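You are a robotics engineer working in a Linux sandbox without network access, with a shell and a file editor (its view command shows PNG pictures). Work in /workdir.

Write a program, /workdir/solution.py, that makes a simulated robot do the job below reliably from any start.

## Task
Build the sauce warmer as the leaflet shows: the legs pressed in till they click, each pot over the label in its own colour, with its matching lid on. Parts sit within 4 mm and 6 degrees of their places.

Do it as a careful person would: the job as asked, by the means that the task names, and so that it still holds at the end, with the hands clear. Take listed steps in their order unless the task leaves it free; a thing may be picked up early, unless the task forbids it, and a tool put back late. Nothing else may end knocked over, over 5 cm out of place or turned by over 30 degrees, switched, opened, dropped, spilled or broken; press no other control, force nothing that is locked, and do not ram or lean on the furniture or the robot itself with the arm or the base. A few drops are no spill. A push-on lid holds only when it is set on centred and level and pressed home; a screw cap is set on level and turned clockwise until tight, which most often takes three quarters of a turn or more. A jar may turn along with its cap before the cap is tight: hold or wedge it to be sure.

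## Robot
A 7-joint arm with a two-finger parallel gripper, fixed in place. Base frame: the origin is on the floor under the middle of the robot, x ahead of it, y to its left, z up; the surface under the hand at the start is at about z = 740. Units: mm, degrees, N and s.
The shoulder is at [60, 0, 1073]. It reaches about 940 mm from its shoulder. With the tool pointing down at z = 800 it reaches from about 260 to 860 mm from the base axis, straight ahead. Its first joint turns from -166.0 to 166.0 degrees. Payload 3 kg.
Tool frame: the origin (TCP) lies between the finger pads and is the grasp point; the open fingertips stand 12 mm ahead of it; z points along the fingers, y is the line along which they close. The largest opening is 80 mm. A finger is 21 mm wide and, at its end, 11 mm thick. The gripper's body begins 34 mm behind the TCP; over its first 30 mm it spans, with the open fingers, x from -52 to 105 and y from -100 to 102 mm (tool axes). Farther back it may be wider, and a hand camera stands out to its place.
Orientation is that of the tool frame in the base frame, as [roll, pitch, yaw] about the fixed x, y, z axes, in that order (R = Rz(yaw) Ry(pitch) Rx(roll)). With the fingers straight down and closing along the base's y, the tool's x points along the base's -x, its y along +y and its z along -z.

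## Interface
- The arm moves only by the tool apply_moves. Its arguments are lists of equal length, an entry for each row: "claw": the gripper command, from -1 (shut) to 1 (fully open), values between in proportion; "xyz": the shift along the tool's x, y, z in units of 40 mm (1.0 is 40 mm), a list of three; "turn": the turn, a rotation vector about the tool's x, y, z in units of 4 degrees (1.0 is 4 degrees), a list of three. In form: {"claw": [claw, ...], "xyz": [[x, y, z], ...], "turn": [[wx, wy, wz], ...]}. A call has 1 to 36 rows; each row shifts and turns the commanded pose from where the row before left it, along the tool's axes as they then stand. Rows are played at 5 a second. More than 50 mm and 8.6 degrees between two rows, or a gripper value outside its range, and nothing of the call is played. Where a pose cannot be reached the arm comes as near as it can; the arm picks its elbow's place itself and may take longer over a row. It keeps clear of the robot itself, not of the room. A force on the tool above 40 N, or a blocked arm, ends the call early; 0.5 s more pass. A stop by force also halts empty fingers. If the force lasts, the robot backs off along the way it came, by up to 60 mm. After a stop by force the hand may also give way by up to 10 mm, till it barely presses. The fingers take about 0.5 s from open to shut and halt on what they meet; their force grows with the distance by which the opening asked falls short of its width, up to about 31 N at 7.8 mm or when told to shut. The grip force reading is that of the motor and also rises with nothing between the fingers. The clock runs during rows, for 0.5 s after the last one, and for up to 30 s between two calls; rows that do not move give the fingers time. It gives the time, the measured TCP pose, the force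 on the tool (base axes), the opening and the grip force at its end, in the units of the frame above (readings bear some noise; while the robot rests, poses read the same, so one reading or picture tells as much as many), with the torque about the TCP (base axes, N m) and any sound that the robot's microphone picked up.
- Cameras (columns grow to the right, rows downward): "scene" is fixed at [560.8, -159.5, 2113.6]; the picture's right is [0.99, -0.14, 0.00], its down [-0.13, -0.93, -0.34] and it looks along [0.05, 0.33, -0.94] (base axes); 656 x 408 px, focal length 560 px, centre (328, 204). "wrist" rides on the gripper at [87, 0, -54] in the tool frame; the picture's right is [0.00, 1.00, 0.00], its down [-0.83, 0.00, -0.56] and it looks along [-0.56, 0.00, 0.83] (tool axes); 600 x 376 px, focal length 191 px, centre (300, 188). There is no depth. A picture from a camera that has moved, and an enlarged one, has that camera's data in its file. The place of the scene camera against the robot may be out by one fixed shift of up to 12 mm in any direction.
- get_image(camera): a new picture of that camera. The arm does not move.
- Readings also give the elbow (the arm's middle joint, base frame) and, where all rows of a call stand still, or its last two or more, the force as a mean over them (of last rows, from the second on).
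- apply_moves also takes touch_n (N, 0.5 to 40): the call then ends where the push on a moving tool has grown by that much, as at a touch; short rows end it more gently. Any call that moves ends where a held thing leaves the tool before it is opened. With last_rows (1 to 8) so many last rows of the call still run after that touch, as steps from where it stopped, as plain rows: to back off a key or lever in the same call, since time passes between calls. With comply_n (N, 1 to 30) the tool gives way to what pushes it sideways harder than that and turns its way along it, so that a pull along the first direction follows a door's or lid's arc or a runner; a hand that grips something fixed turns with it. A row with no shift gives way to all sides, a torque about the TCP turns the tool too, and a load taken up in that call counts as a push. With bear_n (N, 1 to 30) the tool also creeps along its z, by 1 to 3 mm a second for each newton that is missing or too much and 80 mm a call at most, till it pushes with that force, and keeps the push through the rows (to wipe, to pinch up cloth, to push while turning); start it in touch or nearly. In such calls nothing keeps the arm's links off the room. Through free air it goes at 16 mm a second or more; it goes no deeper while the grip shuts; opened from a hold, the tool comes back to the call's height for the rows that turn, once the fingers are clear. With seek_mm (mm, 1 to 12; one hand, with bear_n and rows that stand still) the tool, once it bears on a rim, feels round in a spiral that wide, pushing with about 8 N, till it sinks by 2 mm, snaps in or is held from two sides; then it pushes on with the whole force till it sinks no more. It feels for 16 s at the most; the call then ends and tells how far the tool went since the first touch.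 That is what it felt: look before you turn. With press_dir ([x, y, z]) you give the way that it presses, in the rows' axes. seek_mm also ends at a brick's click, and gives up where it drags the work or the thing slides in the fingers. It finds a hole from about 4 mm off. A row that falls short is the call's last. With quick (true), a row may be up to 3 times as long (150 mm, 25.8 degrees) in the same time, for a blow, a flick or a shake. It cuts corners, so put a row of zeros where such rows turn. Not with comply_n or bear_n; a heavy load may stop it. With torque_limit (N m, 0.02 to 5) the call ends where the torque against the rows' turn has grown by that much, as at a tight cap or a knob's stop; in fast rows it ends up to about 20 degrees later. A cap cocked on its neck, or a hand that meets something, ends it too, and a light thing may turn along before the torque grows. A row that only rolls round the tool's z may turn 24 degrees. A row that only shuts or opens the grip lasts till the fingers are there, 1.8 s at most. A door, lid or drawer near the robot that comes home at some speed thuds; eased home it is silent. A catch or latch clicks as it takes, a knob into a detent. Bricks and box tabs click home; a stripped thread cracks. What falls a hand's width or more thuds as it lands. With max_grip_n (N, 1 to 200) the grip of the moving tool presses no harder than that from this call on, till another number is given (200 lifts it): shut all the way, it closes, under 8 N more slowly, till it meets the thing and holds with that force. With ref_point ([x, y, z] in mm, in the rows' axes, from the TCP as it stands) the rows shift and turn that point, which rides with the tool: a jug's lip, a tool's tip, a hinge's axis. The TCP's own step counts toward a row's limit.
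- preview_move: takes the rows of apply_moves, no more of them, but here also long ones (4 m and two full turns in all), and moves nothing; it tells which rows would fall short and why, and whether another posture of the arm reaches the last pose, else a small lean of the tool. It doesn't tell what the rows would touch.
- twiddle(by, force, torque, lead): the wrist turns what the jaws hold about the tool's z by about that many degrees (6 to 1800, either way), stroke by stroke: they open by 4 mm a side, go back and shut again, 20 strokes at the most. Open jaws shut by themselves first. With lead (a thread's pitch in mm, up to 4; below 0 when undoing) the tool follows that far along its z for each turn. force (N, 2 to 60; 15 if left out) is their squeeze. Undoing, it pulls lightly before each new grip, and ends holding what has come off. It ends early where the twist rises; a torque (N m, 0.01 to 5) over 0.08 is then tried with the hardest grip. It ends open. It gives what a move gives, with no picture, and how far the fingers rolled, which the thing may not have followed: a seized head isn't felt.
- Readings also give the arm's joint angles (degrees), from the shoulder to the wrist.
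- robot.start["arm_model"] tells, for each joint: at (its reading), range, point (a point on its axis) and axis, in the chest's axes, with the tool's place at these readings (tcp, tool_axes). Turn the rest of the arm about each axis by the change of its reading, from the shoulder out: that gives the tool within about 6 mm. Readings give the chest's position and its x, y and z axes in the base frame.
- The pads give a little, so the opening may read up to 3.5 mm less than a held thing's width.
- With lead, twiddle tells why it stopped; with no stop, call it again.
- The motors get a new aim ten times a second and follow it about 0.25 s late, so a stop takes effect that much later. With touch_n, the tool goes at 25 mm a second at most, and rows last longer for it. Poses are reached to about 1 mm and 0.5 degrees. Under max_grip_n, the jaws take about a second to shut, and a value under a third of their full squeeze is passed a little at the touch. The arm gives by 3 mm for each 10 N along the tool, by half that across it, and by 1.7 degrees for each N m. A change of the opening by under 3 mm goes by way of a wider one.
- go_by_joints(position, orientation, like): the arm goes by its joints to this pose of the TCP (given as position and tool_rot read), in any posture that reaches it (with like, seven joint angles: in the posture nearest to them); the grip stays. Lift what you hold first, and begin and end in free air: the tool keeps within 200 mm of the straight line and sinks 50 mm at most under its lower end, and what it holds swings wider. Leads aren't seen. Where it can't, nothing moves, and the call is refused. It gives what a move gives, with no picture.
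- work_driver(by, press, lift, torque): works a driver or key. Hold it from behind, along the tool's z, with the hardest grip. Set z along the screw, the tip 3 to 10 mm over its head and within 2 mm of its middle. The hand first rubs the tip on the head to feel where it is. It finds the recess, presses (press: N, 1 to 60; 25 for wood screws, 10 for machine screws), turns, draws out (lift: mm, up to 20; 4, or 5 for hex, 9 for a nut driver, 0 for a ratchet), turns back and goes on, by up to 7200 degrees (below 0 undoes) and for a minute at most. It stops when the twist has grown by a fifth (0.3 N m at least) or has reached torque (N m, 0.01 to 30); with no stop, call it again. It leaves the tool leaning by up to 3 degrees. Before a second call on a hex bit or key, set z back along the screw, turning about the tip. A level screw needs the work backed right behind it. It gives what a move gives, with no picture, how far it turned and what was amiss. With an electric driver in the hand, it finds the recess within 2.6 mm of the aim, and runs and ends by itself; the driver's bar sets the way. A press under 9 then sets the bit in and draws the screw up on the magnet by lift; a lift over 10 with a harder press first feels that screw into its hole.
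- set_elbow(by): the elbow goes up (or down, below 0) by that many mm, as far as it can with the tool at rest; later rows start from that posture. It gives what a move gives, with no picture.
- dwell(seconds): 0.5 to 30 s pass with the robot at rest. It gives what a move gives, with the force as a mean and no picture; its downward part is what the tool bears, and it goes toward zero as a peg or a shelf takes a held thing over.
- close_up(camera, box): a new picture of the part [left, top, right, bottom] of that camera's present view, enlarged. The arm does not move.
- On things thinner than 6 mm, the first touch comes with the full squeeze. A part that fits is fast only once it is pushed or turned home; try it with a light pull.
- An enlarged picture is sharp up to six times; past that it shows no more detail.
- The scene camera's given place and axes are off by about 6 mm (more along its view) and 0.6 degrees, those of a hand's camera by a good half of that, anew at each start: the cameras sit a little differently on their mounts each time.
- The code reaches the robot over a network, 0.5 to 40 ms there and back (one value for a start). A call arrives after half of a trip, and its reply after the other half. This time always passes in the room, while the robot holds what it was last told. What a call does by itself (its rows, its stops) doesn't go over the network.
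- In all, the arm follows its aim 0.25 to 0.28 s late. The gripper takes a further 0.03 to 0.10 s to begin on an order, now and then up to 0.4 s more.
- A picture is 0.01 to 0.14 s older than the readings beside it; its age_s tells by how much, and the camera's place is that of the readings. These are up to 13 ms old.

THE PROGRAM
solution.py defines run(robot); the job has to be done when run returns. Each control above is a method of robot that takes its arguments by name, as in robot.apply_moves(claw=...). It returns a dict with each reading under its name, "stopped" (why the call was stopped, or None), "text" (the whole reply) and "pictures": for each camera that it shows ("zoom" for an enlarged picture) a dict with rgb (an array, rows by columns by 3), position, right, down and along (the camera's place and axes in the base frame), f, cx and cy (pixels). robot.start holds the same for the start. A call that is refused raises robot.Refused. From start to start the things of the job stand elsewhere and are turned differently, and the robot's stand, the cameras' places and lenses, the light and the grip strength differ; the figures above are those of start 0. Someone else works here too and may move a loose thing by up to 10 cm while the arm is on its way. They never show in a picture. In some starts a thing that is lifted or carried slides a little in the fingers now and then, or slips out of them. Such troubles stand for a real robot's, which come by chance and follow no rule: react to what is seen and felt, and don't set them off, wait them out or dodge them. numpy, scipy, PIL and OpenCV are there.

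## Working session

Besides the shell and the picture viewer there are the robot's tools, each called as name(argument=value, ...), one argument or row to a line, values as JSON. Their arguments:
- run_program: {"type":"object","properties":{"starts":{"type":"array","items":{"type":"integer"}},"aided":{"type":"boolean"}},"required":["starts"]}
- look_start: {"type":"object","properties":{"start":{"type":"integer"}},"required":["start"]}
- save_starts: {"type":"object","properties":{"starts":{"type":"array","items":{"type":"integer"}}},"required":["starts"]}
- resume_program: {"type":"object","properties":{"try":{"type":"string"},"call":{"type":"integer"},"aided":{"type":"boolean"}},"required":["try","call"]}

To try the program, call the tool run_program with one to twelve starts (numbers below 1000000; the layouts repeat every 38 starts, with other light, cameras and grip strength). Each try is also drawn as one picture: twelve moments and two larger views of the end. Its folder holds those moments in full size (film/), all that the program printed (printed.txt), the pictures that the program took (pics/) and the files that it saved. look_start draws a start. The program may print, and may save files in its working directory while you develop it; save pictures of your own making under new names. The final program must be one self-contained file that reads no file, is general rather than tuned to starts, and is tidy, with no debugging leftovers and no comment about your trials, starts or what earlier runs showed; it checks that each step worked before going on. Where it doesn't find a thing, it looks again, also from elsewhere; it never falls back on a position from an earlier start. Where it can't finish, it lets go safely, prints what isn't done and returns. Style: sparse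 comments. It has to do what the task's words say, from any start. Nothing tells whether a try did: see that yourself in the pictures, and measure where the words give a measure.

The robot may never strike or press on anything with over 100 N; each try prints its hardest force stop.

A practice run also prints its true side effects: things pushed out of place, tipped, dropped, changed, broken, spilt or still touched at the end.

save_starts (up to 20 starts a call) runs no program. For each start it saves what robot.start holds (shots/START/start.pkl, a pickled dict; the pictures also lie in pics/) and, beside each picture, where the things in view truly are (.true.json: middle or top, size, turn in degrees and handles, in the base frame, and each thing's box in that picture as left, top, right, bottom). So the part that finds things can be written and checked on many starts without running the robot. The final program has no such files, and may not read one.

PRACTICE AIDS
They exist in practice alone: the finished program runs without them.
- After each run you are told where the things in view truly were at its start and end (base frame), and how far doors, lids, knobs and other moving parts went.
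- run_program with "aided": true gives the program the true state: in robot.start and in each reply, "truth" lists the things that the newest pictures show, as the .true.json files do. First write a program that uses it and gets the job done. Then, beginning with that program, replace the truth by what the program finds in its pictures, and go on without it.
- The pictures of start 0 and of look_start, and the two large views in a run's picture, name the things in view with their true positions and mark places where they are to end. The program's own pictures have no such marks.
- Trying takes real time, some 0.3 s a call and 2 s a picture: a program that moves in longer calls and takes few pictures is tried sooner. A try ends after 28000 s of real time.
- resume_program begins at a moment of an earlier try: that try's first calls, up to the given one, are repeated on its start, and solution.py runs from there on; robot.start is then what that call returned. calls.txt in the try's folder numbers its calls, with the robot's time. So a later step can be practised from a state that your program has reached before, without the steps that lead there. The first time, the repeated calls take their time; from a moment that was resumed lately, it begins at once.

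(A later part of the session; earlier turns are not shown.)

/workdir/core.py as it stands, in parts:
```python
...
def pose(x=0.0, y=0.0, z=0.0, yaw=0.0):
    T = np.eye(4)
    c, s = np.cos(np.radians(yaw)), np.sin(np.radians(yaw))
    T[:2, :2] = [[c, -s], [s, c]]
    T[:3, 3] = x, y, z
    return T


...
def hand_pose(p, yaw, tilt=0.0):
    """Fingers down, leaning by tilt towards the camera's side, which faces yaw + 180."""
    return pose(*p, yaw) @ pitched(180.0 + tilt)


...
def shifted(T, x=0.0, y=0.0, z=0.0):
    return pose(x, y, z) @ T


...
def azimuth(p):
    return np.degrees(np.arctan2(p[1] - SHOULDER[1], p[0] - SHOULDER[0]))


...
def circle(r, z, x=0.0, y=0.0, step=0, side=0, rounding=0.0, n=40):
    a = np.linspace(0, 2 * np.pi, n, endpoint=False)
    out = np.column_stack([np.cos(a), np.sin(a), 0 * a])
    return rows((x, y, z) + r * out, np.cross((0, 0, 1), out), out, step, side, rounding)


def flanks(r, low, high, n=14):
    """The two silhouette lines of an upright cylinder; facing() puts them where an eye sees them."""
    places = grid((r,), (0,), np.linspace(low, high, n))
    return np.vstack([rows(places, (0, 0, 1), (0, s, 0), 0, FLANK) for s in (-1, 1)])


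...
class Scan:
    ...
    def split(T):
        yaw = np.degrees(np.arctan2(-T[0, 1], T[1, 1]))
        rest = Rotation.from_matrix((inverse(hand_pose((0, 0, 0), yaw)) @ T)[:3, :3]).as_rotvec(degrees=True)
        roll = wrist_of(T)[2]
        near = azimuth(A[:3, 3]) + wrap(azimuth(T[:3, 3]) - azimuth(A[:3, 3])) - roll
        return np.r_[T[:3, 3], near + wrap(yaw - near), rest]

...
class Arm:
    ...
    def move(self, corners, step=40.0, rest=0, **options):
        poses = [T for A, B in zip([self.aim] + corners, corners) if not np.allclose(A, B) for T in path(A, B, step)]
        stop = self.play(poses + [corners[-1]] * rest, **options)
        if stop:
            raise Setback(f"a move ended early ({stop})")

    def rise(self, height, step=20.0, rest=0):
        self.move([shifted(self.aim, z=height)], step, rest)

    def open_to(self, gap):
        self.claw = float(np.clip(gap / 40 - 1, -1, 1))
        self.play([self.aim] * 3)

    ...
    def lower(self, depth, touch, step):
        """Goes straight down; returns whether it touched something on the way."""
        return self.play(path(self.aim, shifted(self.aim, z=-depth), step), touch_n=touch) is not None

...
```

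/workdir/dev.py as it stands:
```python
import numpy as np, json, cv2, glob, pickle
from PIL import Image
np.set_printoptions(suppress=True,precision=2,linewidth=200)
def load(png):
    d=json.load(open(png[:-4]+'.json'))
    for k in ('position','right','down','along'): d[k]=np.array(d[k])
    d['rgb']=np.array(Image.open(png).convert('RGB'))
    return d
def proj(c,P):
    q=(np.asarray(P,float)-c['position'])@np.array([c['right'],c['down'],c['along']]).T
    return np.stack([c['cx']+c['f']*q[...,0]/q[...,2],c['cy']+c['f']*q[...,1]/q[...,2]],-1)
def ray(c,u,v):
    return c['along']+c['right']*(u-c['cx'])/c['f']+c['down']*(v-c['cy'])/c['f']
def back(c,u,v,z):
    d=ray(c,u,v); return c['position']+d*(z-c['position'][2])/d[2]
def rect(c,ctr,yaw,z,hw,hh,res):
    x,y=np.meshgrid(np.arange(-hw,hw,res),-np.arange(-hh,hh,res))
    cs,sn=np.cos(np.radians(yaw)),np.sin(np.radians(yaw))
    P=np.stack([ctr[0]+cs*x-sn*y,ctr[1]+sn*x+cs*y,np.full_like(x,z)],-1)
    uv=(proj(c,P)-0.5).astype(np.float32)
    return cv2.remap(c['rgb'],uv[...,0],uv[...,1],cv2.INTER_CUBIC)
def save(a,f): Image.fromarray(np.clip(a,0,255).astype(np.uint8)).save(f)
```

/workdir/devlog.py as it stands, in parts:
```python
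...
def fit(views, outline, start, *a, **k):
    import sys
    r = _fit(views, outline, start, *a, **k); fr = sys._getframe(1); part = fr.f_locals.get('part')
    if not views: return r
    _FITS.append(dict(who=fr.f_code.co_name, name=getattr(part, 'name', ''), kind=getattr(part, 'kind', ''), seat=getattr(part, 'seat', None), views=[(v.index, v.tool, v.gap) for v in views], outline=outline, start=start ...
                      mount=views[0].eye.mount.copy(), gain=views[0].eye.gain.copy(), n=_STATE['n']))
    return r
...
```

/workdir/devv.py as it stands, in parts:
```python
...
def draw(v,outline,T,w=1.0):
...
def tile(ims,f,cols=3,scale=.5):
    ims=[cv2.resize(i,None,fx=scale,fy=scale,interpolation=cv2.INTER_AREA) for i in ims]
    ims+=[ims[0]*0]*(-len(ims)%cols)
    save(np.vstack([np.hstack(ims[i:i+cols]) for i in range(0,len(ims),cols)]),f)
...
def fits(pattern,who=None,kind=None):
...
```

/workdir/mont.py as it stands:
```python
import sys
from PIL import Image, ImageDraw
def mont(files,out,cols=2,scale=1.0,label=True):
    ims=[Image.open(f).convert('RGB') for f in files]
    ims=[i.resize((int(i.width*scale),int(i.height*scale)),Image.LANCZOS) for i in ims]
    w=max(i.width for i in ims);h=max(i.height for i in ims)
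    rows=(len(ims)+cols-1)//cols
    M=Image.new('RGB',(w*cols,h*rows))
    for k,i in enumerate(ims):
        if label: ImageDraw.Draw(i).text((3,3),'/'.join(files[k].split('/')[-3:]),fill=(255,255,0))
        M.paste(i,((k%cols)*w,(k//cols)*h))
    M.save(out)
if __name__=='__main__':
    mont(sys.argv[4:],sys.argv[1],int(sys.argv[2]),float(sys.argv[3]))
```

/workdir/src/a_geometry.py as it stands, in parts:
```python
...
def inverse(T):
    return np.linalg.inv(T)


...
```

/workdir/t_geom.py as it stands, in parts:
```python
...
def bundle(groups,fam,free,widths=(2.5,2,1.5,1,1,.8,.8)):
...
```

```bash
cd /workdir && cat > calls.py <<'E'
import sys,pickle,numpy as np
np.set_printoptions(suppress=True,precision=1,linewidth=200)
d,a,b=sys.argv[1],int(sys.argv[2]),int(sys.argv[3])
for n,name,kw,r in pickle.load(open(f'runs/{d}/calls.pkl','rb')):
    if a<=n<=b:
        print(n,name,len(kw.get('claw',[])),{k:v for k,v in kw.items() if k not in('claw','xyz','turn')},r.get('t'),r.get('position'),r.get('tool_rot'),'F',r.get('ft_force'),r.get('wrist_torque'),'gap',r.get('finger_gap'),r.get('stopped') or '',r.get('heard') or '')
        if len(sys.argv)>4:
            for t in r.get('truth') or []:
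                if sys.argv[4] in t['name']: print('      ',t['name'],t['centre'],t.get('yaw'),t.get('tilt'))
E
python3 calls.py 017_start79 148 172 plate; python3 calls.py 017_start79 286 294 "black pot lid";python3 calls.py 017_start79 308 313 "black pot lid"; python3 calls.py 017_start78 221 228 "red pot lid"
cat > t_show.py <<'E'
from devv import *
import sys
ims=[]
for spec in sys.argv[1:]:
    d,ns=spec.split(':'); ns=[int(n) for n in ns.split(',')]
    for f in fits('runs/'+d):
        if f['n'] in ns and len(f['V'])==1:
            print(d,f['n'],f['who'],f['name'],round(f['out'][1],2)); ims.append(draw(f['V'][0],f['outline'],f['out'][0]))
tile(ims,'tmp/h.png',3 if len(ims)>4 else 2,.42 if len(ims)>4 else .6)
E
python3 t_show.py 017_start79:153,158,171,197 017_start81:194,236 017_start78:250,256 017_start79:351
```

```text
148 close_up 0 {'camera': 'wrist', 'box': [180, 51, 513, 259]} None None None F None None gap None  
       warmer plate [273.0, 643.0, 758.0] 50.0 0
149 apply_moves 3 {} 218.9 [300.8, 675.0, 866.3] [179.9, 0.0, -40.1] F [-0.1, 0.0, 0.0] [0.01, -0.02, 0.03] gap 44.3  
       warmer plate [273.0, 643.0, 758.0] 50.0 0
150 apply_moves 2 {} 219.8 [300.0, 675.1, 865.3] [179.9, 0.0, -39.6] F [0.1, 0.3, -0.6] [0.0, 0.03, -0.01] gap 44.3  
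       warmer plate [273.0, 643.0, 758.0] 50.0 0
151 apply_moves 2 {} 220.8 [299.8, 674.7, 865.1] [179.9, 0.0, -39.6] F [0.3, 0.2, 0.5] [0.0, -0.01, 0.01] gap 44.3  
       warmer plate [273.0, 643.0, 758.0] 50.0 0
152 apply_moves 22 {'touch_n': 5} 225.8 [299.0, 674.7, 758.4] [179.9, 0.0, -39.6] F [2.1, -1.2, -0.5] [-0.02, -0.01, -0.02] gap 44.3  
       warmer plate [273.0, 643.0, 758.0] 50.0 0
153 close_up 0 {'camera': 'wrist', 'box': [8, 7, 596, 376]} None None None F None None gap None  
       warmer plate [273.0, 643.0, 758.0] 50.0 0
154 apply_moves 3 {} 227.1 [299.2, 674.4, 758.9] [179.9, 0.0, -39.6] F [0.5, 0.9, -0.2] [0.17, -0.02, -0.02] gap 29.8  
       warmer plate [273.0, 643.0, 759.0] 50.0 0
155 apply_moves 4 {} 228.5 [299.5, 674.8, 793.7] [-179.7, 0.0, -39.6] F [-0.3, 0.5, -1.9] [0.09, -0.09, 0.0] gap 29.8  
       warmer plate [274.0, 643.0, 793.0] 50.0 0
156 apply_moves 18 {} 232.9 [582.8, 364.7, 875.3] [-179.9, 0.2, -136.0] F [-0.1, 0.7, -2.4] [-0.06, -0.13, -0.02] gap 29.4  
       warmer plate [554.0, 394.0, 869.0] -46.0 2
157 apply_moves 1 {} 233.7 [582.6, 364.9, 875.3] [-179.9, 0.2, -136.0] F [0.5, 0.1, -3.0] [-0.04, -0.05, 0.02] gap 29.4  
       warmer plate [554.0, 394.0, 869.0] -46.0 2
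158 close_up 0 {'camera': 'wrist', 'box': [11, 7, 599, 376]} None None None F None None gap None  
       warmer plate [554.0, 394.0, 869.0] -46.0 2
159 get_image 0 {'camera': 'wrist'} None None None F None None gap None  
       warmer plate [554.0, 394.0, 869.0] -46.0 2
160 apply_moves 3 {} 234.9 [586.7, 365.9, 858.1] [179.6, 0.0, -136.5] F [-2.6, -2.3, 0.1] [0.18, 0.19, 0.54] gap 29.4  
       warmer plate [558.0, 395.0, 852.0] -46.0 1
161 apply_moves 2 {} 235.9 [587.2, 366.3, 858.5] [-179.9, -0.2, -136.7] F [-4.8, -2.7, 1.1] [0.3, 0.25, 0.92] gap 29.4  
       warmer plate [559.0, 396.0, 852.0] -46.0 1
162 apply_moves 2 {} 236.8 [587.2, 366.3, 858.3] [-179.8, -0.2, -136.9] F [-6.6, -2.9, 0.2] [0.3, 0.17, 0.99] gap 29.4  
       warmer plate [559.0, 396.0, 852.0] -46.0 1
163 apply_moves 10 {'touch_n': 6} 238.0 [587.1, 365.9, 857.6] [180.0, 0.1, -136.8] F [-1.6, -1.5, 0.2] [0.06, -0.04, 0.01] gap 29.4 stopped in row 3: the force on the tool changed by as much as was asked; the commanded pose now lies on the row's line, as far along as the tool got 
       warmer plate [558.0, 395.0, 852.0] -46.0 1
164 apply_moves 1 {} 238.7 [587.5, 366.1, 860.6] [-179.8, 0.1, -137.0] F [-0.4, 0.6, -1.9] [-0.13, -0.1, 0.0] gap 29.4  
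       warmer plate [559.0, 395.0, 854.0] -46.0 1
165 apply_moves 2 {} 239.7 [588.4, 366.0, 859.4] [179.8, -0.1, -136.8] F [-3.5, -1.6, 0.6] [0.3, 0.24, 0.49] gap 29.4  
       warmer plate [560.0, 396.0, 854.0] -46.0 1
166 apply_moves 2 {} 240.6 [588.4, 366.1, 859.6] [-180.0, -0.2, -136.9] F [-3.2, -2.8, 0.6] [0.29, 0.21, 0.74] gap 29.4  
       warmer plate [560.0, 396.0, 854.0] -46.0 1
167 apply_moves 2 {} 241.6 [588.4, 366.2, 859.6] [-180.0, -0.2, -136.9] F [-3.7, -3.4, -1.1] [0.25, 0.21, 0.82] gap 29.4  
       warmer plate [560.0, 396.0, 854.0] -46.0 1
168 apply_moves 10 {'touch_n': 6} 242.6 [588.1, 365.8, 859.2] [179.9, 0.1, -136.9] F [0.4, -0.9, -1.7] [-0.07, -0.02, 0.05] gap 29.4 stopped in row 3: the force on the tool changed by as much as was asked; the commanded pose now lies on the row's line, as far along as the tool got 
       warmer plate [560.0, 395.0, 853.0] -46.0 1
169 apply_moves 1 {} 243.4 [588.4, 365.9, 861.3] [180.0, 0.1, -137.0] F [-0.4, 0.7, -2.7] [-0.1, -0.06, 0.03] gap 29.4  
       warmer plate [560.0, 396.0, 856.0] -46.0 1
170 apply_moves 3 {} 244.5 [588.4, 365.8, 879.9] [180.0, 0.1, -137.0] F [-0.1, -0.1, -2.7] [-0.06, -0.08, -0.01] gap 29.4  
       warmer plate [560.0, 395.0, 874.0] -46.0 1
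171 close_up 0 {'camera': 'wrist', 'box': [17, 10, 600, 376]} None None None F None None gap None  
       warmer plate [560.0, 395.0, 874.0] -46.0 1
172 apply_moves 1 {} 245.3 [588.4, 365.8, 879.8] [180.0, 0.1, -137.0] F [0.4, -0.8, -2.5] [-0.08, -0.09, -0.02] gap 29.4  
       warmer plate [560.0, 395.0, 874.0] -46.0 1
286 close_up 0 {'camera': 'wrist', 'box': [235, 138, 367, 221]} None None None F None None gap None  
       black pot lid [707.0, 260.0, 759.0] -108.0 0
287 apply_moves 15 {} 436.4 [705.0, 258.1, 839.7] [179.8, 0.0, -60.1] F [-0.3, -0.9, -0.1] [-0.01, -0.02, 0.01] gap 33.6  
       black pot lid [707.0, 260.0, 759.0] -108.0 0
288 close_up 0 {'camera': 'wrist', 'box': [221, 133, 376, 230]} None None None F None None gap None  
       black pot lid [707.0, 260.0, 759.0] -108.0 0
289 apply_moves 3 {} 437.6 [705.8, 259.0, 815.5] [179.8, 0.0, -60.1] F [0.3, 0.0, 0.3] [0.02, -0.01, -0.03] gap 33.6  
       black pot lid [707.0, 260.0, 759.0] -108.0 0
290 apply_moves 2 {} 438.6 [705.4, 260.0, 815.5] [179.8, 0.0, -60.1] F [-0.6, 0.5, -0.1] [0.01, 0.01, 0.01] gap 33.6  
       black pot lid [707.0, 260.0, 759.0] -108.0 0
291 apply_moves 2 {} 439.5 [706.8, 260.1, 815.0] [-179.7, -0.2, -60.1] F [0.8, 0.0, -0.8] [0.0, -0.04, -0.01] gap 33.6  
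       black pot lid [707.0, 260.0, 759.0] -108.0 0
292 apply_moves 9 {'touch_n': 5} 442.0 [707.1, 260.0, 775.1] [179.8, 0.5, -59.8] F [0.0, -0.4, 0.2] [0.03, 0.03, 0.0] gap 33.6 stopped in row 9: the force on the tool changed by as much as was asked; the commanded pose now lies on the row's line, as far along as the tool got 
       black pot lid [707.0, 260.0, 759.0] -108.0 0
293 apply_moves 1 {} 442.8 [706.7, 259.6, 776.5] [-179.8, 0.3, -59.8] F [0.8, -0.7, 0.8] [0.03, 0.18, 0.02] gap 33.6  
       black pot lid [707.0, 260.0, 759.0] -108.0 0
294 apply_moves 5 {} 444.3 [705.3, 260.6, 835.1] [-179.7, 0.2, -59.8] F [0.4, 0.2, -0.3] [0.03, -0.02, -0.03] gap 33.6  
       black pot lid [707.0, 260.0, 759.0] -108.0 0
308 apply_moves 19 {} 471.3 [707.2, 259.3, 840.6] [-179.7, -0.4, -65.3] F [-0.4, 0.5, -0.4] [0.03, -0.01, 0.01] gap 34.4  
       black pot lid [707.0, 260.0, 759.0] -108.0 0
309 close_up 0 {'camera': 'wrist', 'box': [226, 133, 378, 229]} None None None F None None gap None  
       black pot lid [707.0, 260.0, 759.0] -108.0 0
310 apply_moves 3 {} 472.5 [707.7, 260.3, 815.4] [-179.7, -0.4, -65.3] F [-0.3, 0.0, 0.5] [0.01, -0.03, 0.0] gap 34.4  
       black pot lid [707.0, 260.0, 759.0] -108.0 0
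311 apply_moves 9 {'touch_n': 5} 474.5 [708.0, 259.8, 790.9] [-179.9, -0.2, -65.2] F [0.4, -0.2, 0.9] [0.08, 0.11, 0.09] gap 34.4 stopped in row 8: the force on the tool changed by as much as was asked; the commanded pose now lies on the row's line, as far along as the tool got 
       black pot lid [707.0, 260.0, 759.0] -108.0 0
312 apply_moves 1 {} 475.3 [708.0, 260.0, 790.8] [-179.9, -0.2, -65.2] F [1.0, -1.3, 1.9] [0.06, 0.13, 0.04] gap 34.4  
       black pot lid [707.0, 260.0, 759.0] -108.0 0
313 apply_moves 5 {} 476.8 [706.5, 260.0, 849.8] [-179.5, -0.4, -65.2] F [1.2, 0.3, -0.3] [-0.01, -0.01, -0.01] gap 34.4  
       black pot lid [707.0, 260.0, 759.0] -108.0 0
221 close_up 0 {'camera': 'wrist', 'box': [216, 124, 384, 229]} None None None F None None gap None  
       red pot lid [509.0, 121.0, 755.0] 2.0 0
222 apply_moves 8 {} 344.4 [531.7, 140.2, 836.0] [179.8, -0.3, -160.0] F [0.6, -0.2, -0.1] [-0.03, 0.01, -0.01] gap 34.5  
       red pot lid [509.0, 121.0, 755.0] 2.0 0
223 close_up 0 {'camera': 'wrist', 'box': [220, 126, 377, 224]} None None None F None None gap None  
       red pot lid [509.0, 121.0, 755.0] 2.0 0
224 apply_moves 1 {} 345.2 [531.9, 140.3, 836.1] [179.8, -0.3, -160.0] F [-1.3, 0.4, -0.5] [0.02, 0.01, 0.02] gap 34.5  
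       red pot lid [509.0, 121.0, 755.0] 2.0 0
225 apply_moves 5 {} 346.7 [531.8, 140.1, 896.7] [179.8, -0.3, -160.0] F [0.7, -0.1, -0.2] [0.03, -0.01, 0.01] gap 34.5  
       red pot lid [509.0, 121.0, 755.0] 2.0 0
226 apply_moves 7 {} 348.7 [532.3, 140.3, 1089.1] [179.8, 0.1, -160.0] F [0.1, -0.3, -0.4] [-0.02, 0.03, -0.01] gap 80.0  
       red pot lid [509.0, 121.0, 755.0] 2.0 0
227 apply_moves 12 {} 351.7 [286.7, 378.9, 1089.9] [179.9, 0.0, -121.2] F [0.3, -0.2, -0.1] [0.04, -0.01, 0.01] gap 80.0  
       red pot lid [509.0, 121.0, 755.0] 2.0 0
228 get_image 0 {'camera': 'wrist'} None None None F None None gap None  
       red pot lid [509.0, 121.0, 755.0] 2.0 0
017_start79 153 pin_down plate 0.91
017_start79 158 check_hold plate 0.49
017_start79 171 check_hold plate 0.43
017_start79 197 pin_down plate 0.72
017_start81 194 pin_down black pot 0.29
017_start81 236 pin_down black pot 0.64
017_start78 250 check_warmer  0.59
017_start78 256 pin_down red lid 0.82
017_start79 351 pin_down pink lid 0.63
```

View /workdir/tmp/h.png

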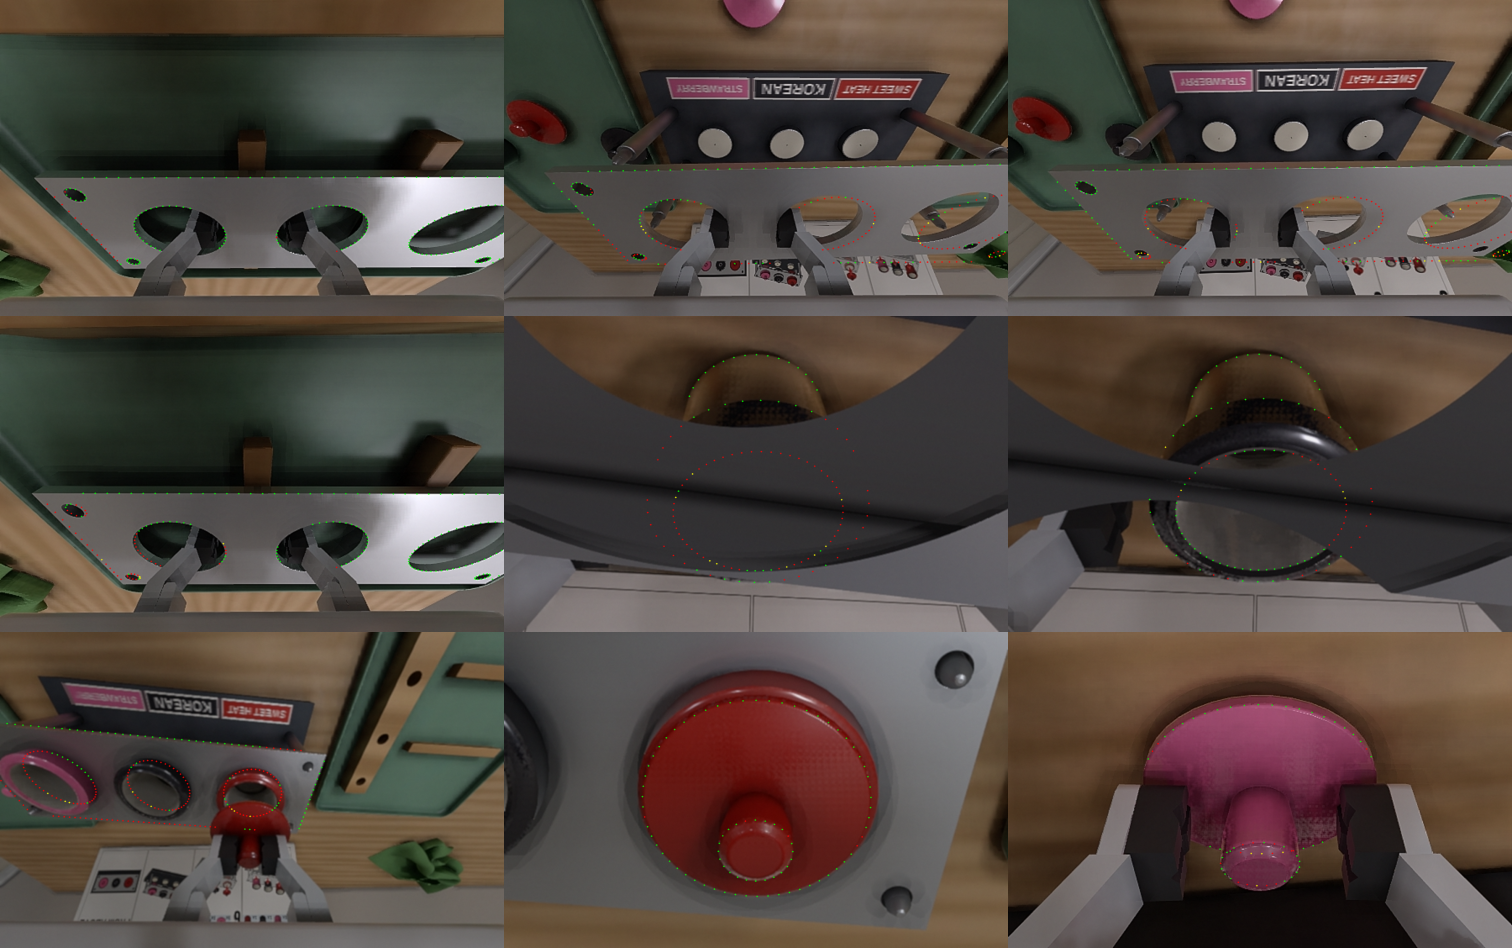

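```bash
cd /workdir && sed -n 305,318p runs/017_start79/calls.txt | cut -c1-200; cat > solution.py <<'E'
import numpy as np
def run(robot):
    r=robot.get_image(camera='scene'); p=r['pictures']['scene']
    q=(np.array([680,290,840.])-p['position'])@np.array([p['right'],p['down'],p['along']]).T
    u,v=p['cx']+p['f']*q[0]/q[2],p['cy']+p['f']*q[1]/q[2]
    robot.close_up(camera='scene',box=[int(u-90),int(v-56),int(u+90),int(v+56)])
    robot.get_image(camera='wrist')
    for i in range(8):
        r=robot.apply_moves(claw=[-.15]*5,xyz=[[0,0,.5/40]]+[[0,0,0]]*4,turn=[[0,0,0]]*5)
        print(r['position'],r['ft_force'],r.get('mean force'),r['wrist_torque'],r['elbow'],r['joint angles'])
E
```

```text
305 460.6 s get_image
306 463.4 s apply_moves
307 463.4 s get_image
308 471.3 s apply_moves
309 471.3 s close_up
310 472.5 s apply_moves
311 474.5 s apply_moves
312 475.3 s apply_moves
313 476.8 s apply_moves
314 478.9 s apply_moves
315 482.5 s apply_moves
316 482.5 s get_image
317 485.1 s apply_moves
318 485.1 s get_image
```

resume_program(
  try="017_start79",
  call=311,
)

```text
start 79: the program ran to its end; ended at 488 s after 11 calls; force stops 0; side effects: wm plate is still touched; picture: runs/018_start79/film.png
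truly, at the start (base frame, mm): slate base middle [551.0, 390.0, 751.0], turned -46.0 degrees; warmer plate middle [273.0, 643.0, 758.0], turned 50.0 degrees; tealight middle [667.0, 199.0, 752.0], turned -42.0 degrees; red sauce pot middle [794.0, -11.0, 765.0], turned -166.0 degrees; red pot lid middle [744.0, 175.0, 759.0], turned 111.0 degrees; tealight middle [651.0, 469.0, 748.0], turned -65.0 degrees; black sauce pot middle [831.0, 136.0, 769.0], turned 2.0 degrees; black pot lid middle [707.0, 260.0, 759.0], turned -108.0 degrees; tealight middle [605.0, 531.0, 748.0], turned 122.0 degrees; pink sauce pot middle [731.0, 54.0, 769.0], turned 135.0 degrees; pink pot lid middle [487.0, 275.0, 755.0], turned 93.0 degrees; warmer leg middle [300.0, 503.0, 800.0], turned 140.0 degrees; warmer leg middle [339.0, 549.0, 800.0], turned 140.0 degrees; warmer leg middle [377.0, 595.0, 800.0], turned 140.0 degrees; warmer leg middle [416.0, 642.0, 800.0], turned 140.0 degrees; green pot tray middle [750.0, 177.0, 747.0], turned -45.0 degrees
truly, at the end (base frame, mm): slate base middle [550.0, 389.0, 751.0], turned -46.0 degrees; warmer plate middle [556.0, 396.0, 842.0], turned -46.0 degrees; tealight middle [612.0, 336.0, 764.0], turned -28.0 degrees; red sauce pot middle [498.0, 454.0, 832.0], turned -117.0 degrees; red pot lid middle [498.0, 453.0, 865.0], turned 144.0 degrees; black sauce pot middle [555.0, 396.0, 832.0], turned 30.0 degrees; black pot lid middle [707.0, 260.0, 759.0], turned -108.0 degrees; tealight middle [556.0, 395.0, 764.0], turned 116.0 degrees; pink sauce pot middle [613.0, 336.0, 832.0], turned 159.0 degrees; pink pot lid middle [487.0, 275.0, 755.0], turned 93.0 degrees; warmer leg middle [617.0, 282.0, 800.0], turned 104.0 degrees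; warmer leg middle [667.0, 329.0, 800.0], turned 124.0 degrees; warmer leg middle [446.0, 461.0, 800.0], turned 139.0 degrees; green pot tray middle [750.0, 177.0, 747.0], turned -45.0 degrees; warmer leaflet middle [721.0, 634.0, 873.0], turned -44.0 degrees
[709.1, 260.1, 791.0] [1.0, -0.4, 2.1] [0.79, -0.88, 1.4] [0.06, 0.18, 0.04] [357.7, 25.8, 1205.6] [-3.1, 53.2, 30.3, 88.4, -34.0, 47.1, -74.4]
[709.0, 260.8, 790.5] [1.4, -1.6, 1.6] [0.84, -1.66, 1.83] [0.13, 0.21, 0.15] [360.4, 25.7, 1203.7] [-3.1, 53.3, 30.4, 88.3, -34.0, 47.1, -74.6]
[708.9, 260.6, 790.3] [1.2, -1.2, 2.7] [1.25, -1.59, 2.53] [0.12, 0.3, 0.07] [358.0, 23.8, 1202.0] [-3.1, 53.4, 30.4, 88.2, -33.9, 47.2, -74.6]
[708.9, 260.4, 790.0] [1.3, -1.0, 3.0] [1.37, -1.18, 2.46] [0.12, 0.28, 0.08] [358.0, 23.8, 1202.0] [-3.1, 53.4, 30.4, 88.2, -33.9, 47.2, -74.6]
[708.9, 260.4, 790.0] [0.9, -1.9, 3.0] [1.39, -1.02, 2.33] [0.06, 0.26, 0.07] [358.0, 23.8, 1202.0] [-3.1, 53.4, 30.4, 88.2, -33.9, 47.2, -74.6]
[708.9, 260.1, 789.2] [0.6, -1.6, 3.2] [1.74, -1.27, 2.84] [0.09, 0.35, 0.07] [358.0, 23.8, 1202.0] [-3.1, 53.5, 30.3, 88.2, -33.9, 47.2, -74.7]
[708.9, 260.1, 789.2] [1.0, -1.5, 3.1] [1.84, -1.13, 2.7] [0.09, 0.38, 0.09] [358.0, 23.8, 1202.0] [-3.1, 53.5, 30.3, 88.2, -33.9, 47.2, -74.7]
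[709.0, 260.2, 787.9] [1.7, -2.0, 2.6] [1.93, -1.91, 3.21] [0.16, 0.36, 0.17] [358.3, 26.9, 1205.0] [-3.1, 53.7, 30.4, 88.1, -33.9, 47.1, -74.8]
```

```bash
cd /workdir && ls runs/018_start79/pics | tail -8; python3 mont.py tmp/h.png 2 1.15 $(ls runs/018_start79/pics/*zoom.png | tail -1) $(ls runs/018_start79/pics/*wrist.png | tail -1)
```

```text
352_scene.json
352_scene.png
353_zoom.json
353_zoom.png
354_wrist.json
354_wrist.png
```

View /workdir/tmp/h.png

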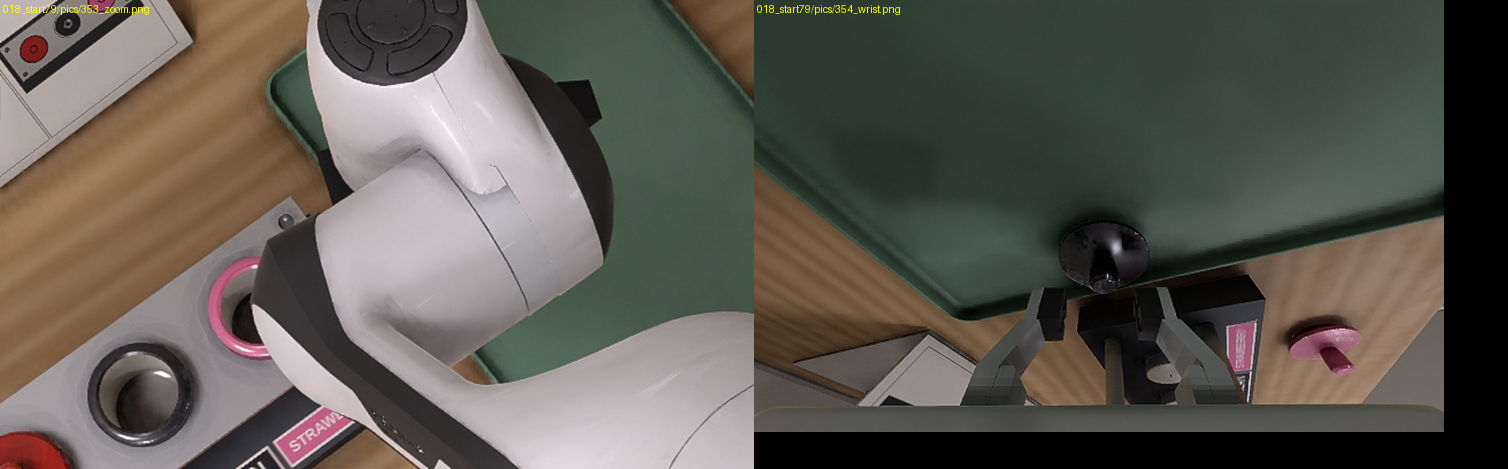

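```bash
cd /workdir && grep "pin leg\|set leg" runs/017_start77/log.txt | head -4; cat core.py > solution.py; cat >> solution.py <<'E'

def run(robot):
    import sys
    st=robot.start
    if 'wrist' not in st.get('pictures',{}):
        st=dict(robot.apply_moves(claw=[-.4],xyz=[[0,0,0]],turn=[[0,0,0]])); st['pictures']=robot.get_image(camera='wrist')['pictures']
    class R:
        start=st; Refused=robot.Refused; apply_moves=staticmethod(robot.apply_moves)
    arm=Arm(R); arm.claw=-1
    pin=arm.tool[:3,3].copy(); pin[2]=852
    yaw=azimuth(pin)
    arm.open_to(0)
    f=open('map.txt','w')
    ys=(-108,-95,-80,-60,-40,-20,0,20,40,60,80,95,108)
    print('x\\y',ys)
    for x in (-58,-49,-42,-36,36,45,60,80,100):
        row=[]
        for y in ys:
            T=hand_pose(pin,yaw)@pose(-x,-y,0); T[2,3]=826
            arm.move([shifted(arm.aim,z=880-arm.aim[2,3]),shifted(T,z=54),T],35,1) if abs(y)<30 and x==36 or not row else arm.move([shifted(arm.aim,z=826-arm.aim[2,3]),T],35,1)
            t=arm.lower(826-778,1.5,2.5)
            row.append(f'{852-arm.tool[2,3]:4.0f}' if t else '   .')
        print(f'{x:4d}',' '.join(row))
    arm.rise(100)
E
```

```text
[87 148s] pin leg 0.91 [222.85 609.85 748.  ] [ 0.47 -1.36] 49.07
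[91 153s] pin leg 0.89 [222.95 609.97 748.  ] [0.1  0.12] 49.07
[101 166s] set leg True [ 0.73 -0.42  0.17] snap
[104 169s] pin leg 0.93 [558.32 393.85 748.  ] [-0.89 -1.34] 36.81
```

resume_program(
  try="017_start77",
  call=104,
)

```text
start 77: the program ran to its end; ended at 761 s after 238 calls; force stops 0; side effects: none; picture: runs/019_start77/film.png
truly, at the start (base frame, mm): slate base middle [441.0, 442.0, 751.0], turned 147.0 degrees; warmer plate middle [120.0, 661.0, 758.0], turned 49.0 degrees; tealight middle [585.0, 18.0, 752.0], turned 128.0 degrees; red sauce pot middle [755.0, 92.0, 765.0], turned 129.0 degrees; red pot lid middle [604.0, 106.0, 759.0], turned -47.0 degrees; tealight middle [236.0, 416.0, 748.0], turned 75.0 degrees; black sauce pot middle [731.0, 195.0, 769.0], turned 135.0 degrees; black pot lid middle [496.0, 148.0, 759.0], turned -22.0 degrees; tealight middle [354.0, 239.0, 748.0], turned 37.0 degrees; pink sauce pot middle [752.0, 296.0, 765.0], turned -158.0 degrees; pink pot lid middle [371.0, 318.0, 755.0], turned -140.0 degrees; warmer leg middle [143.0, 520.0, 800.0], turned 139.0 degrees; warmer leg middle [183.0, 565.0, 800.0], turned 139.0 degrees; warmer leg middle [223.0, 610.0, 800.0], turned 139.0 degrees; warmer leg middle [263.0, 655.0, 800.0], turned 139.0 degrees; green pot tray middle [608.0, 177.0, 747.0], turned -45.0 degrees
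truly, at the end (base frame, mm): slate base middle [441.0, 442.0, 751.0], turned 147.0 degrees; warmer plate middle [120.0, 661.0, 758.0], turned 49.0 degrees; tealight middle [367.0, 479.0, 764.0], turned -170.0 degrees; red sauce pot middle [755.0, 92.0, 765.0], turned 129.0 degrees; tealight middle [438.0, 435.0, 764.0], turned 56.0 degrees; black sauce pot middle [731.0, 195.0, 769.0], turned 135.0 degrees; tealight middle [506.0, 390.0, 764.0], turned 41.0 degrees; pink sauce pot middle [752.0, 296.0, 765.0], turned -158.0 degrees; pink pot lid middle [371.0, 318.0, 755.0], turned -140.0 degrees; warmer leg middle [143.0, 520.0, 800.0], turned 139.0 degrees; warmer leg middle [183.0, 565.0, 800.0], turned 139.0 degrees; warmer leg middle [559.0, 395.0, 800.0], turned 102.0 degrees; warmer leg middle [263.0, 655.0, 800.0], turned 139.0 degrees; green pot tray middle [608.0, 177.0, 747.0], turned -45.0 degrees; warmer leaflet middle [518.0, 709.0, 873.0], turned -47.0 degrees
x\y (-108, -95, -80, -60, -40, -20, 0, 20, 40, 60, 80, 95, 108)
 -58   68   68   68    .   68   68    .    .    .    .    .    .    .
 -49   68   68    .    .   68   56   45   57   55   59   69    .    .
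 -42   68   68   66   55   58   57   45   57   49   45   54    .    .
 -36    .    .   57   46   49   47   45   51   40   38   46   68    .
  36    .   36   36   36   34   34   37   34   37   33   36   41    .
  45    .    .   59   48   54   68   72   58   46   43   53    .    .
  60   66   68   66   69    .    .    .    .    .   71    .    .    .
  80   31   34   34   37   49   48   51   64   64    .    .    .    .
 100   26   28   30   32   44   47   50   60    .    .    .    .    .
```

```bash
cd /workdir
cat > moved.py <<'E'
import sys,pickle,glob,numpy as np
np.set_printoptions(suppress=True,precision=0,linewidth=200)
for d in sorted(glob.glob(sys.argv[1])):
    try: C=pickle.load(open(d+'/calls.pkl','rb'))
    except Exception: continue
    last={};p=None
    for n,name,kw,r in C:
        if r.get('position'): p=np.array(r['position']); gap=r['finger_gap']
        for t in r.get('truth') or []:
            nm=t['name']; c=np.array(t['centre'])
            if nm in('tealight','warmer leg'): continue
            if nm in last and np.linalg.norm(c-last[nm][0])>6 and np.linalg.norm(c-p)>60 and last[nm][2]>60 and abs(c[2]-last[nm][0][2])<30 and c[2]<900: print(d[5:],nm,last[nm][0],'->',c,'calls',last[nm][1],n,'tcp',last[nm][3],p)
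            last[nm]=(c,n,np.linalg.norm(c-p),p)
E
python3 moved.py 'runs/017*'
cat > t_hold.py <<'E'
from devv import *
import time
for f in fits('runs/017_*','check_hold','plate'):
    t=time.time()
    T,s=fit(f['V'],f['outline'],f['start'],(3,3,3,3,3,3),6,(5,4,3,2,2,1.2,1))
    c=inverse(f['start'])@T
    print(f['run'][-7:],f['n'],round(s,2),c[:3,3],Rotation.from_matrix(c[:3,:3]).as_rotvec(degrees=True),T[:3,3],time.time()-t)
E
python3 t_hold.py; cat t_geom.py
```

```text
017_start78 red pot lid [533. 140. 755.] -> [509. 121. 755.] calls 208 209 tcp [453. 179. 837.] [453. 180. 792.]
start77 172 0.92 [ 0.33 -2.04  0.57] [ 0.14  0.1  -0.26] [436.79 438.2  874.3 ] 0.22687077522277832
start77 185 0.91 [ 0.03  0.42 -0.18] [ 0.04  0.   -0.02] [436.33 434.22 873.6 ] 0.1516425609588623
start78 164 0.87 [0.58 0.64 0.2 ] [-0.09  0.12  0.16] [529.2  356.61 873.65] 0.15534615516662598
start79 158 0.49 [-2.86 -5.26 -0.92] [0.11 0.19 1.27] [548.36 392.93 871.3 ] 0.17726635932922363
start79 171 0.92 [ 2.17  3.84 -4.31] [-0.87 -0.49 -0.84] [559.29 395.26 871.82] 0.19771838188171387
start79 202 0.92 [-0.4  -0.97  0.61] [-0.06 -0.13  0.11] [554.13 393.72 872.61] 0.1461656093597412
start80 164 0.93 [-0.39  0.26 -0.07] [ 0.06  0.1  -0.11] [316.17 402.03 873.38] 0.1476879119873047
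start81 162 0.88 [-0.57 -1.38 -0.08] [0.13 0.03 0.47] [249.83 545.9  872.26] 0.1418619155883789
from devv import *
import itertools
def bundle(groups,fam,free,widths=(2.5,2,1.5,1,1,.8,.8)):
    # groups: list of (views,T); fam: list of [r,z,rho,step,side]
    fam=np.array(fam,float); Ts=[g[1].copy() for g in groups]
    for w in widths:
        A=[];b=[];W=[];K=[]
        for gi,(V,_) in enumerate(groups):
            for v in V:
                for k,(r,z,rho,step,side) in enumerate(fam):
                    s=Scan(v,circle(r,z,step=step,side=side,rounding=rho,n=60),Ts[gi],w)
                    if len(s.points)<3: continue
                    o,wt=s.edges(); J=np.zeros((len(o),3*len(fam)+2*len(groups)))
                    J[:,3*k]=s.moved(Ts[gi]@np.diag([1+.1/r,1+.1/r,1,1]),None)/.1
                    J[:,3*k+1]=s.moved(shifted(Ts[gi],z=.1),None)/.1; J[:,3*k+2]=1
                    J[:,3*len(fam)+2*gi]=s.moved(shifted(Ts[gi],x=.1),None)/.1;J[:,3*len(fam)+2*gi+1]=s.moved(shifted(Ts[gi],y=.1),None)/.1
                    A.append(J);b.append(o);W.append(wt);K+=[k]*len(o)
        A,b,W,K=np.vstack(A),np.concatenate(b),np.concatenate(W),np.array(K)
        pr=np.r_[np.where(np.ravel(free),0.3,1e7),np.full(2*len(groups),.01)]; d=np.zeros(A.shape[1])
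        for _ in range(8):
            ww=W/(1+((b-A@d)/max(w/4,.2))**2); d=np.linalg.solve(A.T*ww@A+np.diag(pr),A.T@(ww*b))
        fam[:,:3]+=d[:3*len(fam)].reshape(-1,3)
        for gi in range(len(groups)): Ts[gi]=shifted(Ts[gi],*d[3*len(fam)+2*gi:][:2])
    r=b-A@d
    for k,f in enumerate(fam): print('  ',f,'mad %.2f in %.2f'%(np.median(abs(r[K==k])),np.mean(W[K==k]*(abs(r[K==k])<.35))))
    print('  ',[T[:2,3] for T in Ts])
    return fam,Ts
F=list(fits('runs/016_*','run'))
def groups(kind):
    G=[]
    for key,g in itertools.groupby([f for f in F if f['kind']==kind],lambda f:(f['run'],tuple(f['start'][:3,3]))):
        g=list(g); T=g[0]['start'].copy(); T[:2,3]=np.median([f['out'][0][:2,3] for f in g],0); G.append(([f['V'][0] for f in g],T))
    return G
if __name__=='__main__':
  ims=[]
  for kind,fam,free in (
    ('tealight',[[18.5,16,0,0,-1],[18,16,0,0,1],[18.5,0,0,0,1]],[[1,1,0],[1,1,0],[1,0,0]]),
    ('pot',[[25.5,46.5,3.5,0,-1],[25.5,46.5,-3.5,0,1],[21.7,46,0,0,-1],[29,38,0,0,1],[24,1,0,0,1]],[[1,1,1],[1,1,1],[1,1,0],[1,1,0],[1,1,0]]),
    ('lid',[[26.8,10,0,0,-1],[26.8,7,0,0,1],[8,29,0,0,-1],[8,29,0,0,1]],[[1,1,1],[1,1,1],[1,1,0],[1,1,0]]),
    ('leg',[[6,92,0,0,-1],[6,92,0,0,1]],[[1,1,0],[1,1,0]])):
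    G=groups(kind); print(kind,[len(g[0]) for g in G])
    fam,Ts=bundle(G,fam,free)
    O=np.vstack([circle(r,z,step=st,side=sd,rounding=rho,n=50) for r,z,rho,st,sd in fam])
    ims+=[draw(G[g][0][i],O,Ts[g]) for g,i in ((0,0),(0,-1),(1,1))]
  tile(ims,'tmp/m.png',3,.52)
```

```bash
cd /workdir && cat > t_hold.py <<'E'
from devv import *
import time
for f in fits('runs/017_*79','check_hold','plate'):
  for dz in (0,-4,-8):
    T,s=fit(f['V'],f['outline'],shifted(f['start'],z=dz),(3,3,3,2,2,2),4,(4,3,2,2,1.2,1))
    c=inverse(f['start'])@T
    print(f['run'][-7:],f['n'],dz,round(s,2),c[:3,3],Rotation.from_matrix(c[:3,:3]).as_rotvec(degrees=True),T[:3,3])
E
python3 t_hold.py
cat > t_geom2.py <<'E'
from devv import *
from t_geom import bundle
import itertools
# lids: hover + at-grip views of the same standing lid
G=[]
F=[f for f in fits('runs/017_*','pin_down','lid') if f['seat'] is None and f['out'][1]>.5]
for a,b in zip(F,F[1:]):
    if a['run']==b['run'] and a['name']==b['name'] and b['n']-a['n']<7: G.append(([a['V'][0],b['V'][0]],a['out'][0]))
print(len(G))
fam=[[26.9,10.2,0,0,-1],[26.9,7.3,0,0,1],[8,28.4,0,0,-1],[6.6,30,0,0,1]]
fam,Ts=bundle(G,fam,[[1,1,0],[1,1,0],[1,1,0],[1,1,0]])
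print([ (T-g[1])[:2,3] for T,g in zip(Ts,G)])
O=np.vstack([circle(r,z,step=st,side=sd,rounding=rho,n=50) for r,z,rho,st,sd in fam]+[flanks(8,16,26,6)])
tile([draw(G[g][0][i],O,Ts[g]) for g in (0,1,2) for i in (0,1)],'tmp/h.png',2,.6)
E
python3 t_geom2.py
```

```text
start79 158 0 0.49 [-2.84 -5.27 -0.92] [0.11 0.2  1.29] [548.37 392.92 871.31]
start79 158 -4 0.5 [-2.64 -4.88 -1.55] [-0.06 -0.02  1.14] [548.79 393.04 870.68]
start79 158 -8 0.6 [-3.08  1.92 -8.4 ] [ 1.45 -0.97  0.39] [553.41 398.08 863.85]
start79 171 0 0.92 [ 2.17  3.84 -4.31] [-0.87 -0.49 -0.83] [559.29 395.26 871.82]
start79 171 -4 0.92 [ 2.17  3.85 -4.31] [-0.87 -0.49 -0.83] [559.29 395.26 871.82]
start79 171 -8 0.92 [ 2.17  3.85 -4.31] [-0.87 -0.49 -0.83] [559.29 395.26 871.82]
start79 202 0 0.92 [-0.4  -0.97  0.61] [-0.06 -0.13  0.11] [554.13 393.72 872.61]
start79 202 -4 0.92 [-0.4  -0.96  0.61] [-0.06 -0.13  0.11] [554.13 393.72 872.61]
start79 202 -8 0.3 [ -1.24   4.2  -11.05] [-0.59  0.42  0.56] [557.24 397.92 860.95]
15
   [26.92 10.43  0.    0.   -1.  ] mad 0.09 in 0.86
   [26.77  7.1   0.    0.    1.  ] mad 0.11 in 0.84
   [ 7.81 29.    0.    0.   -1.  ] mad 0.13 in 0.74
   [ 6.23 30.63  0.    0.    1.  ] mad 0.18 in 0.69
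   [array([603.54, 105.53]), array([496.22, 148.06]), array([370.83, 316.77]), array([509.13, 120.96]), array([709.13,   4.18]), array([755.  , 191.77]), array([743.1 , 175.24]), array([706.69, 259.85]), array([486.54, 274.75]), array([450.01, 454.05]), array([269.93, 234.97]), array([544.74, -37.59]), array([370.41, 324.17]), array([539.84, 180.56]), array([469.36, 276.53])]
[array([-0.29, -0.06]), array([-0.27, -0.16]), array([-0.03, -0.16]), array([-0.19, -0.08]), array([-0.26, -0.04]), array([-0.18, -0.02]), array([-0.3, -0.1]), array([ 0.18, -0.33]), array([-0.02, -0.1 ]), array([0.46, 0.01]), array([-0.18, -0.15]), array([-0.07,  0.03]), array([-0.13, -0.23]), array([-0.21,  0.2 ]), array([-0.12, -0.06])]
```

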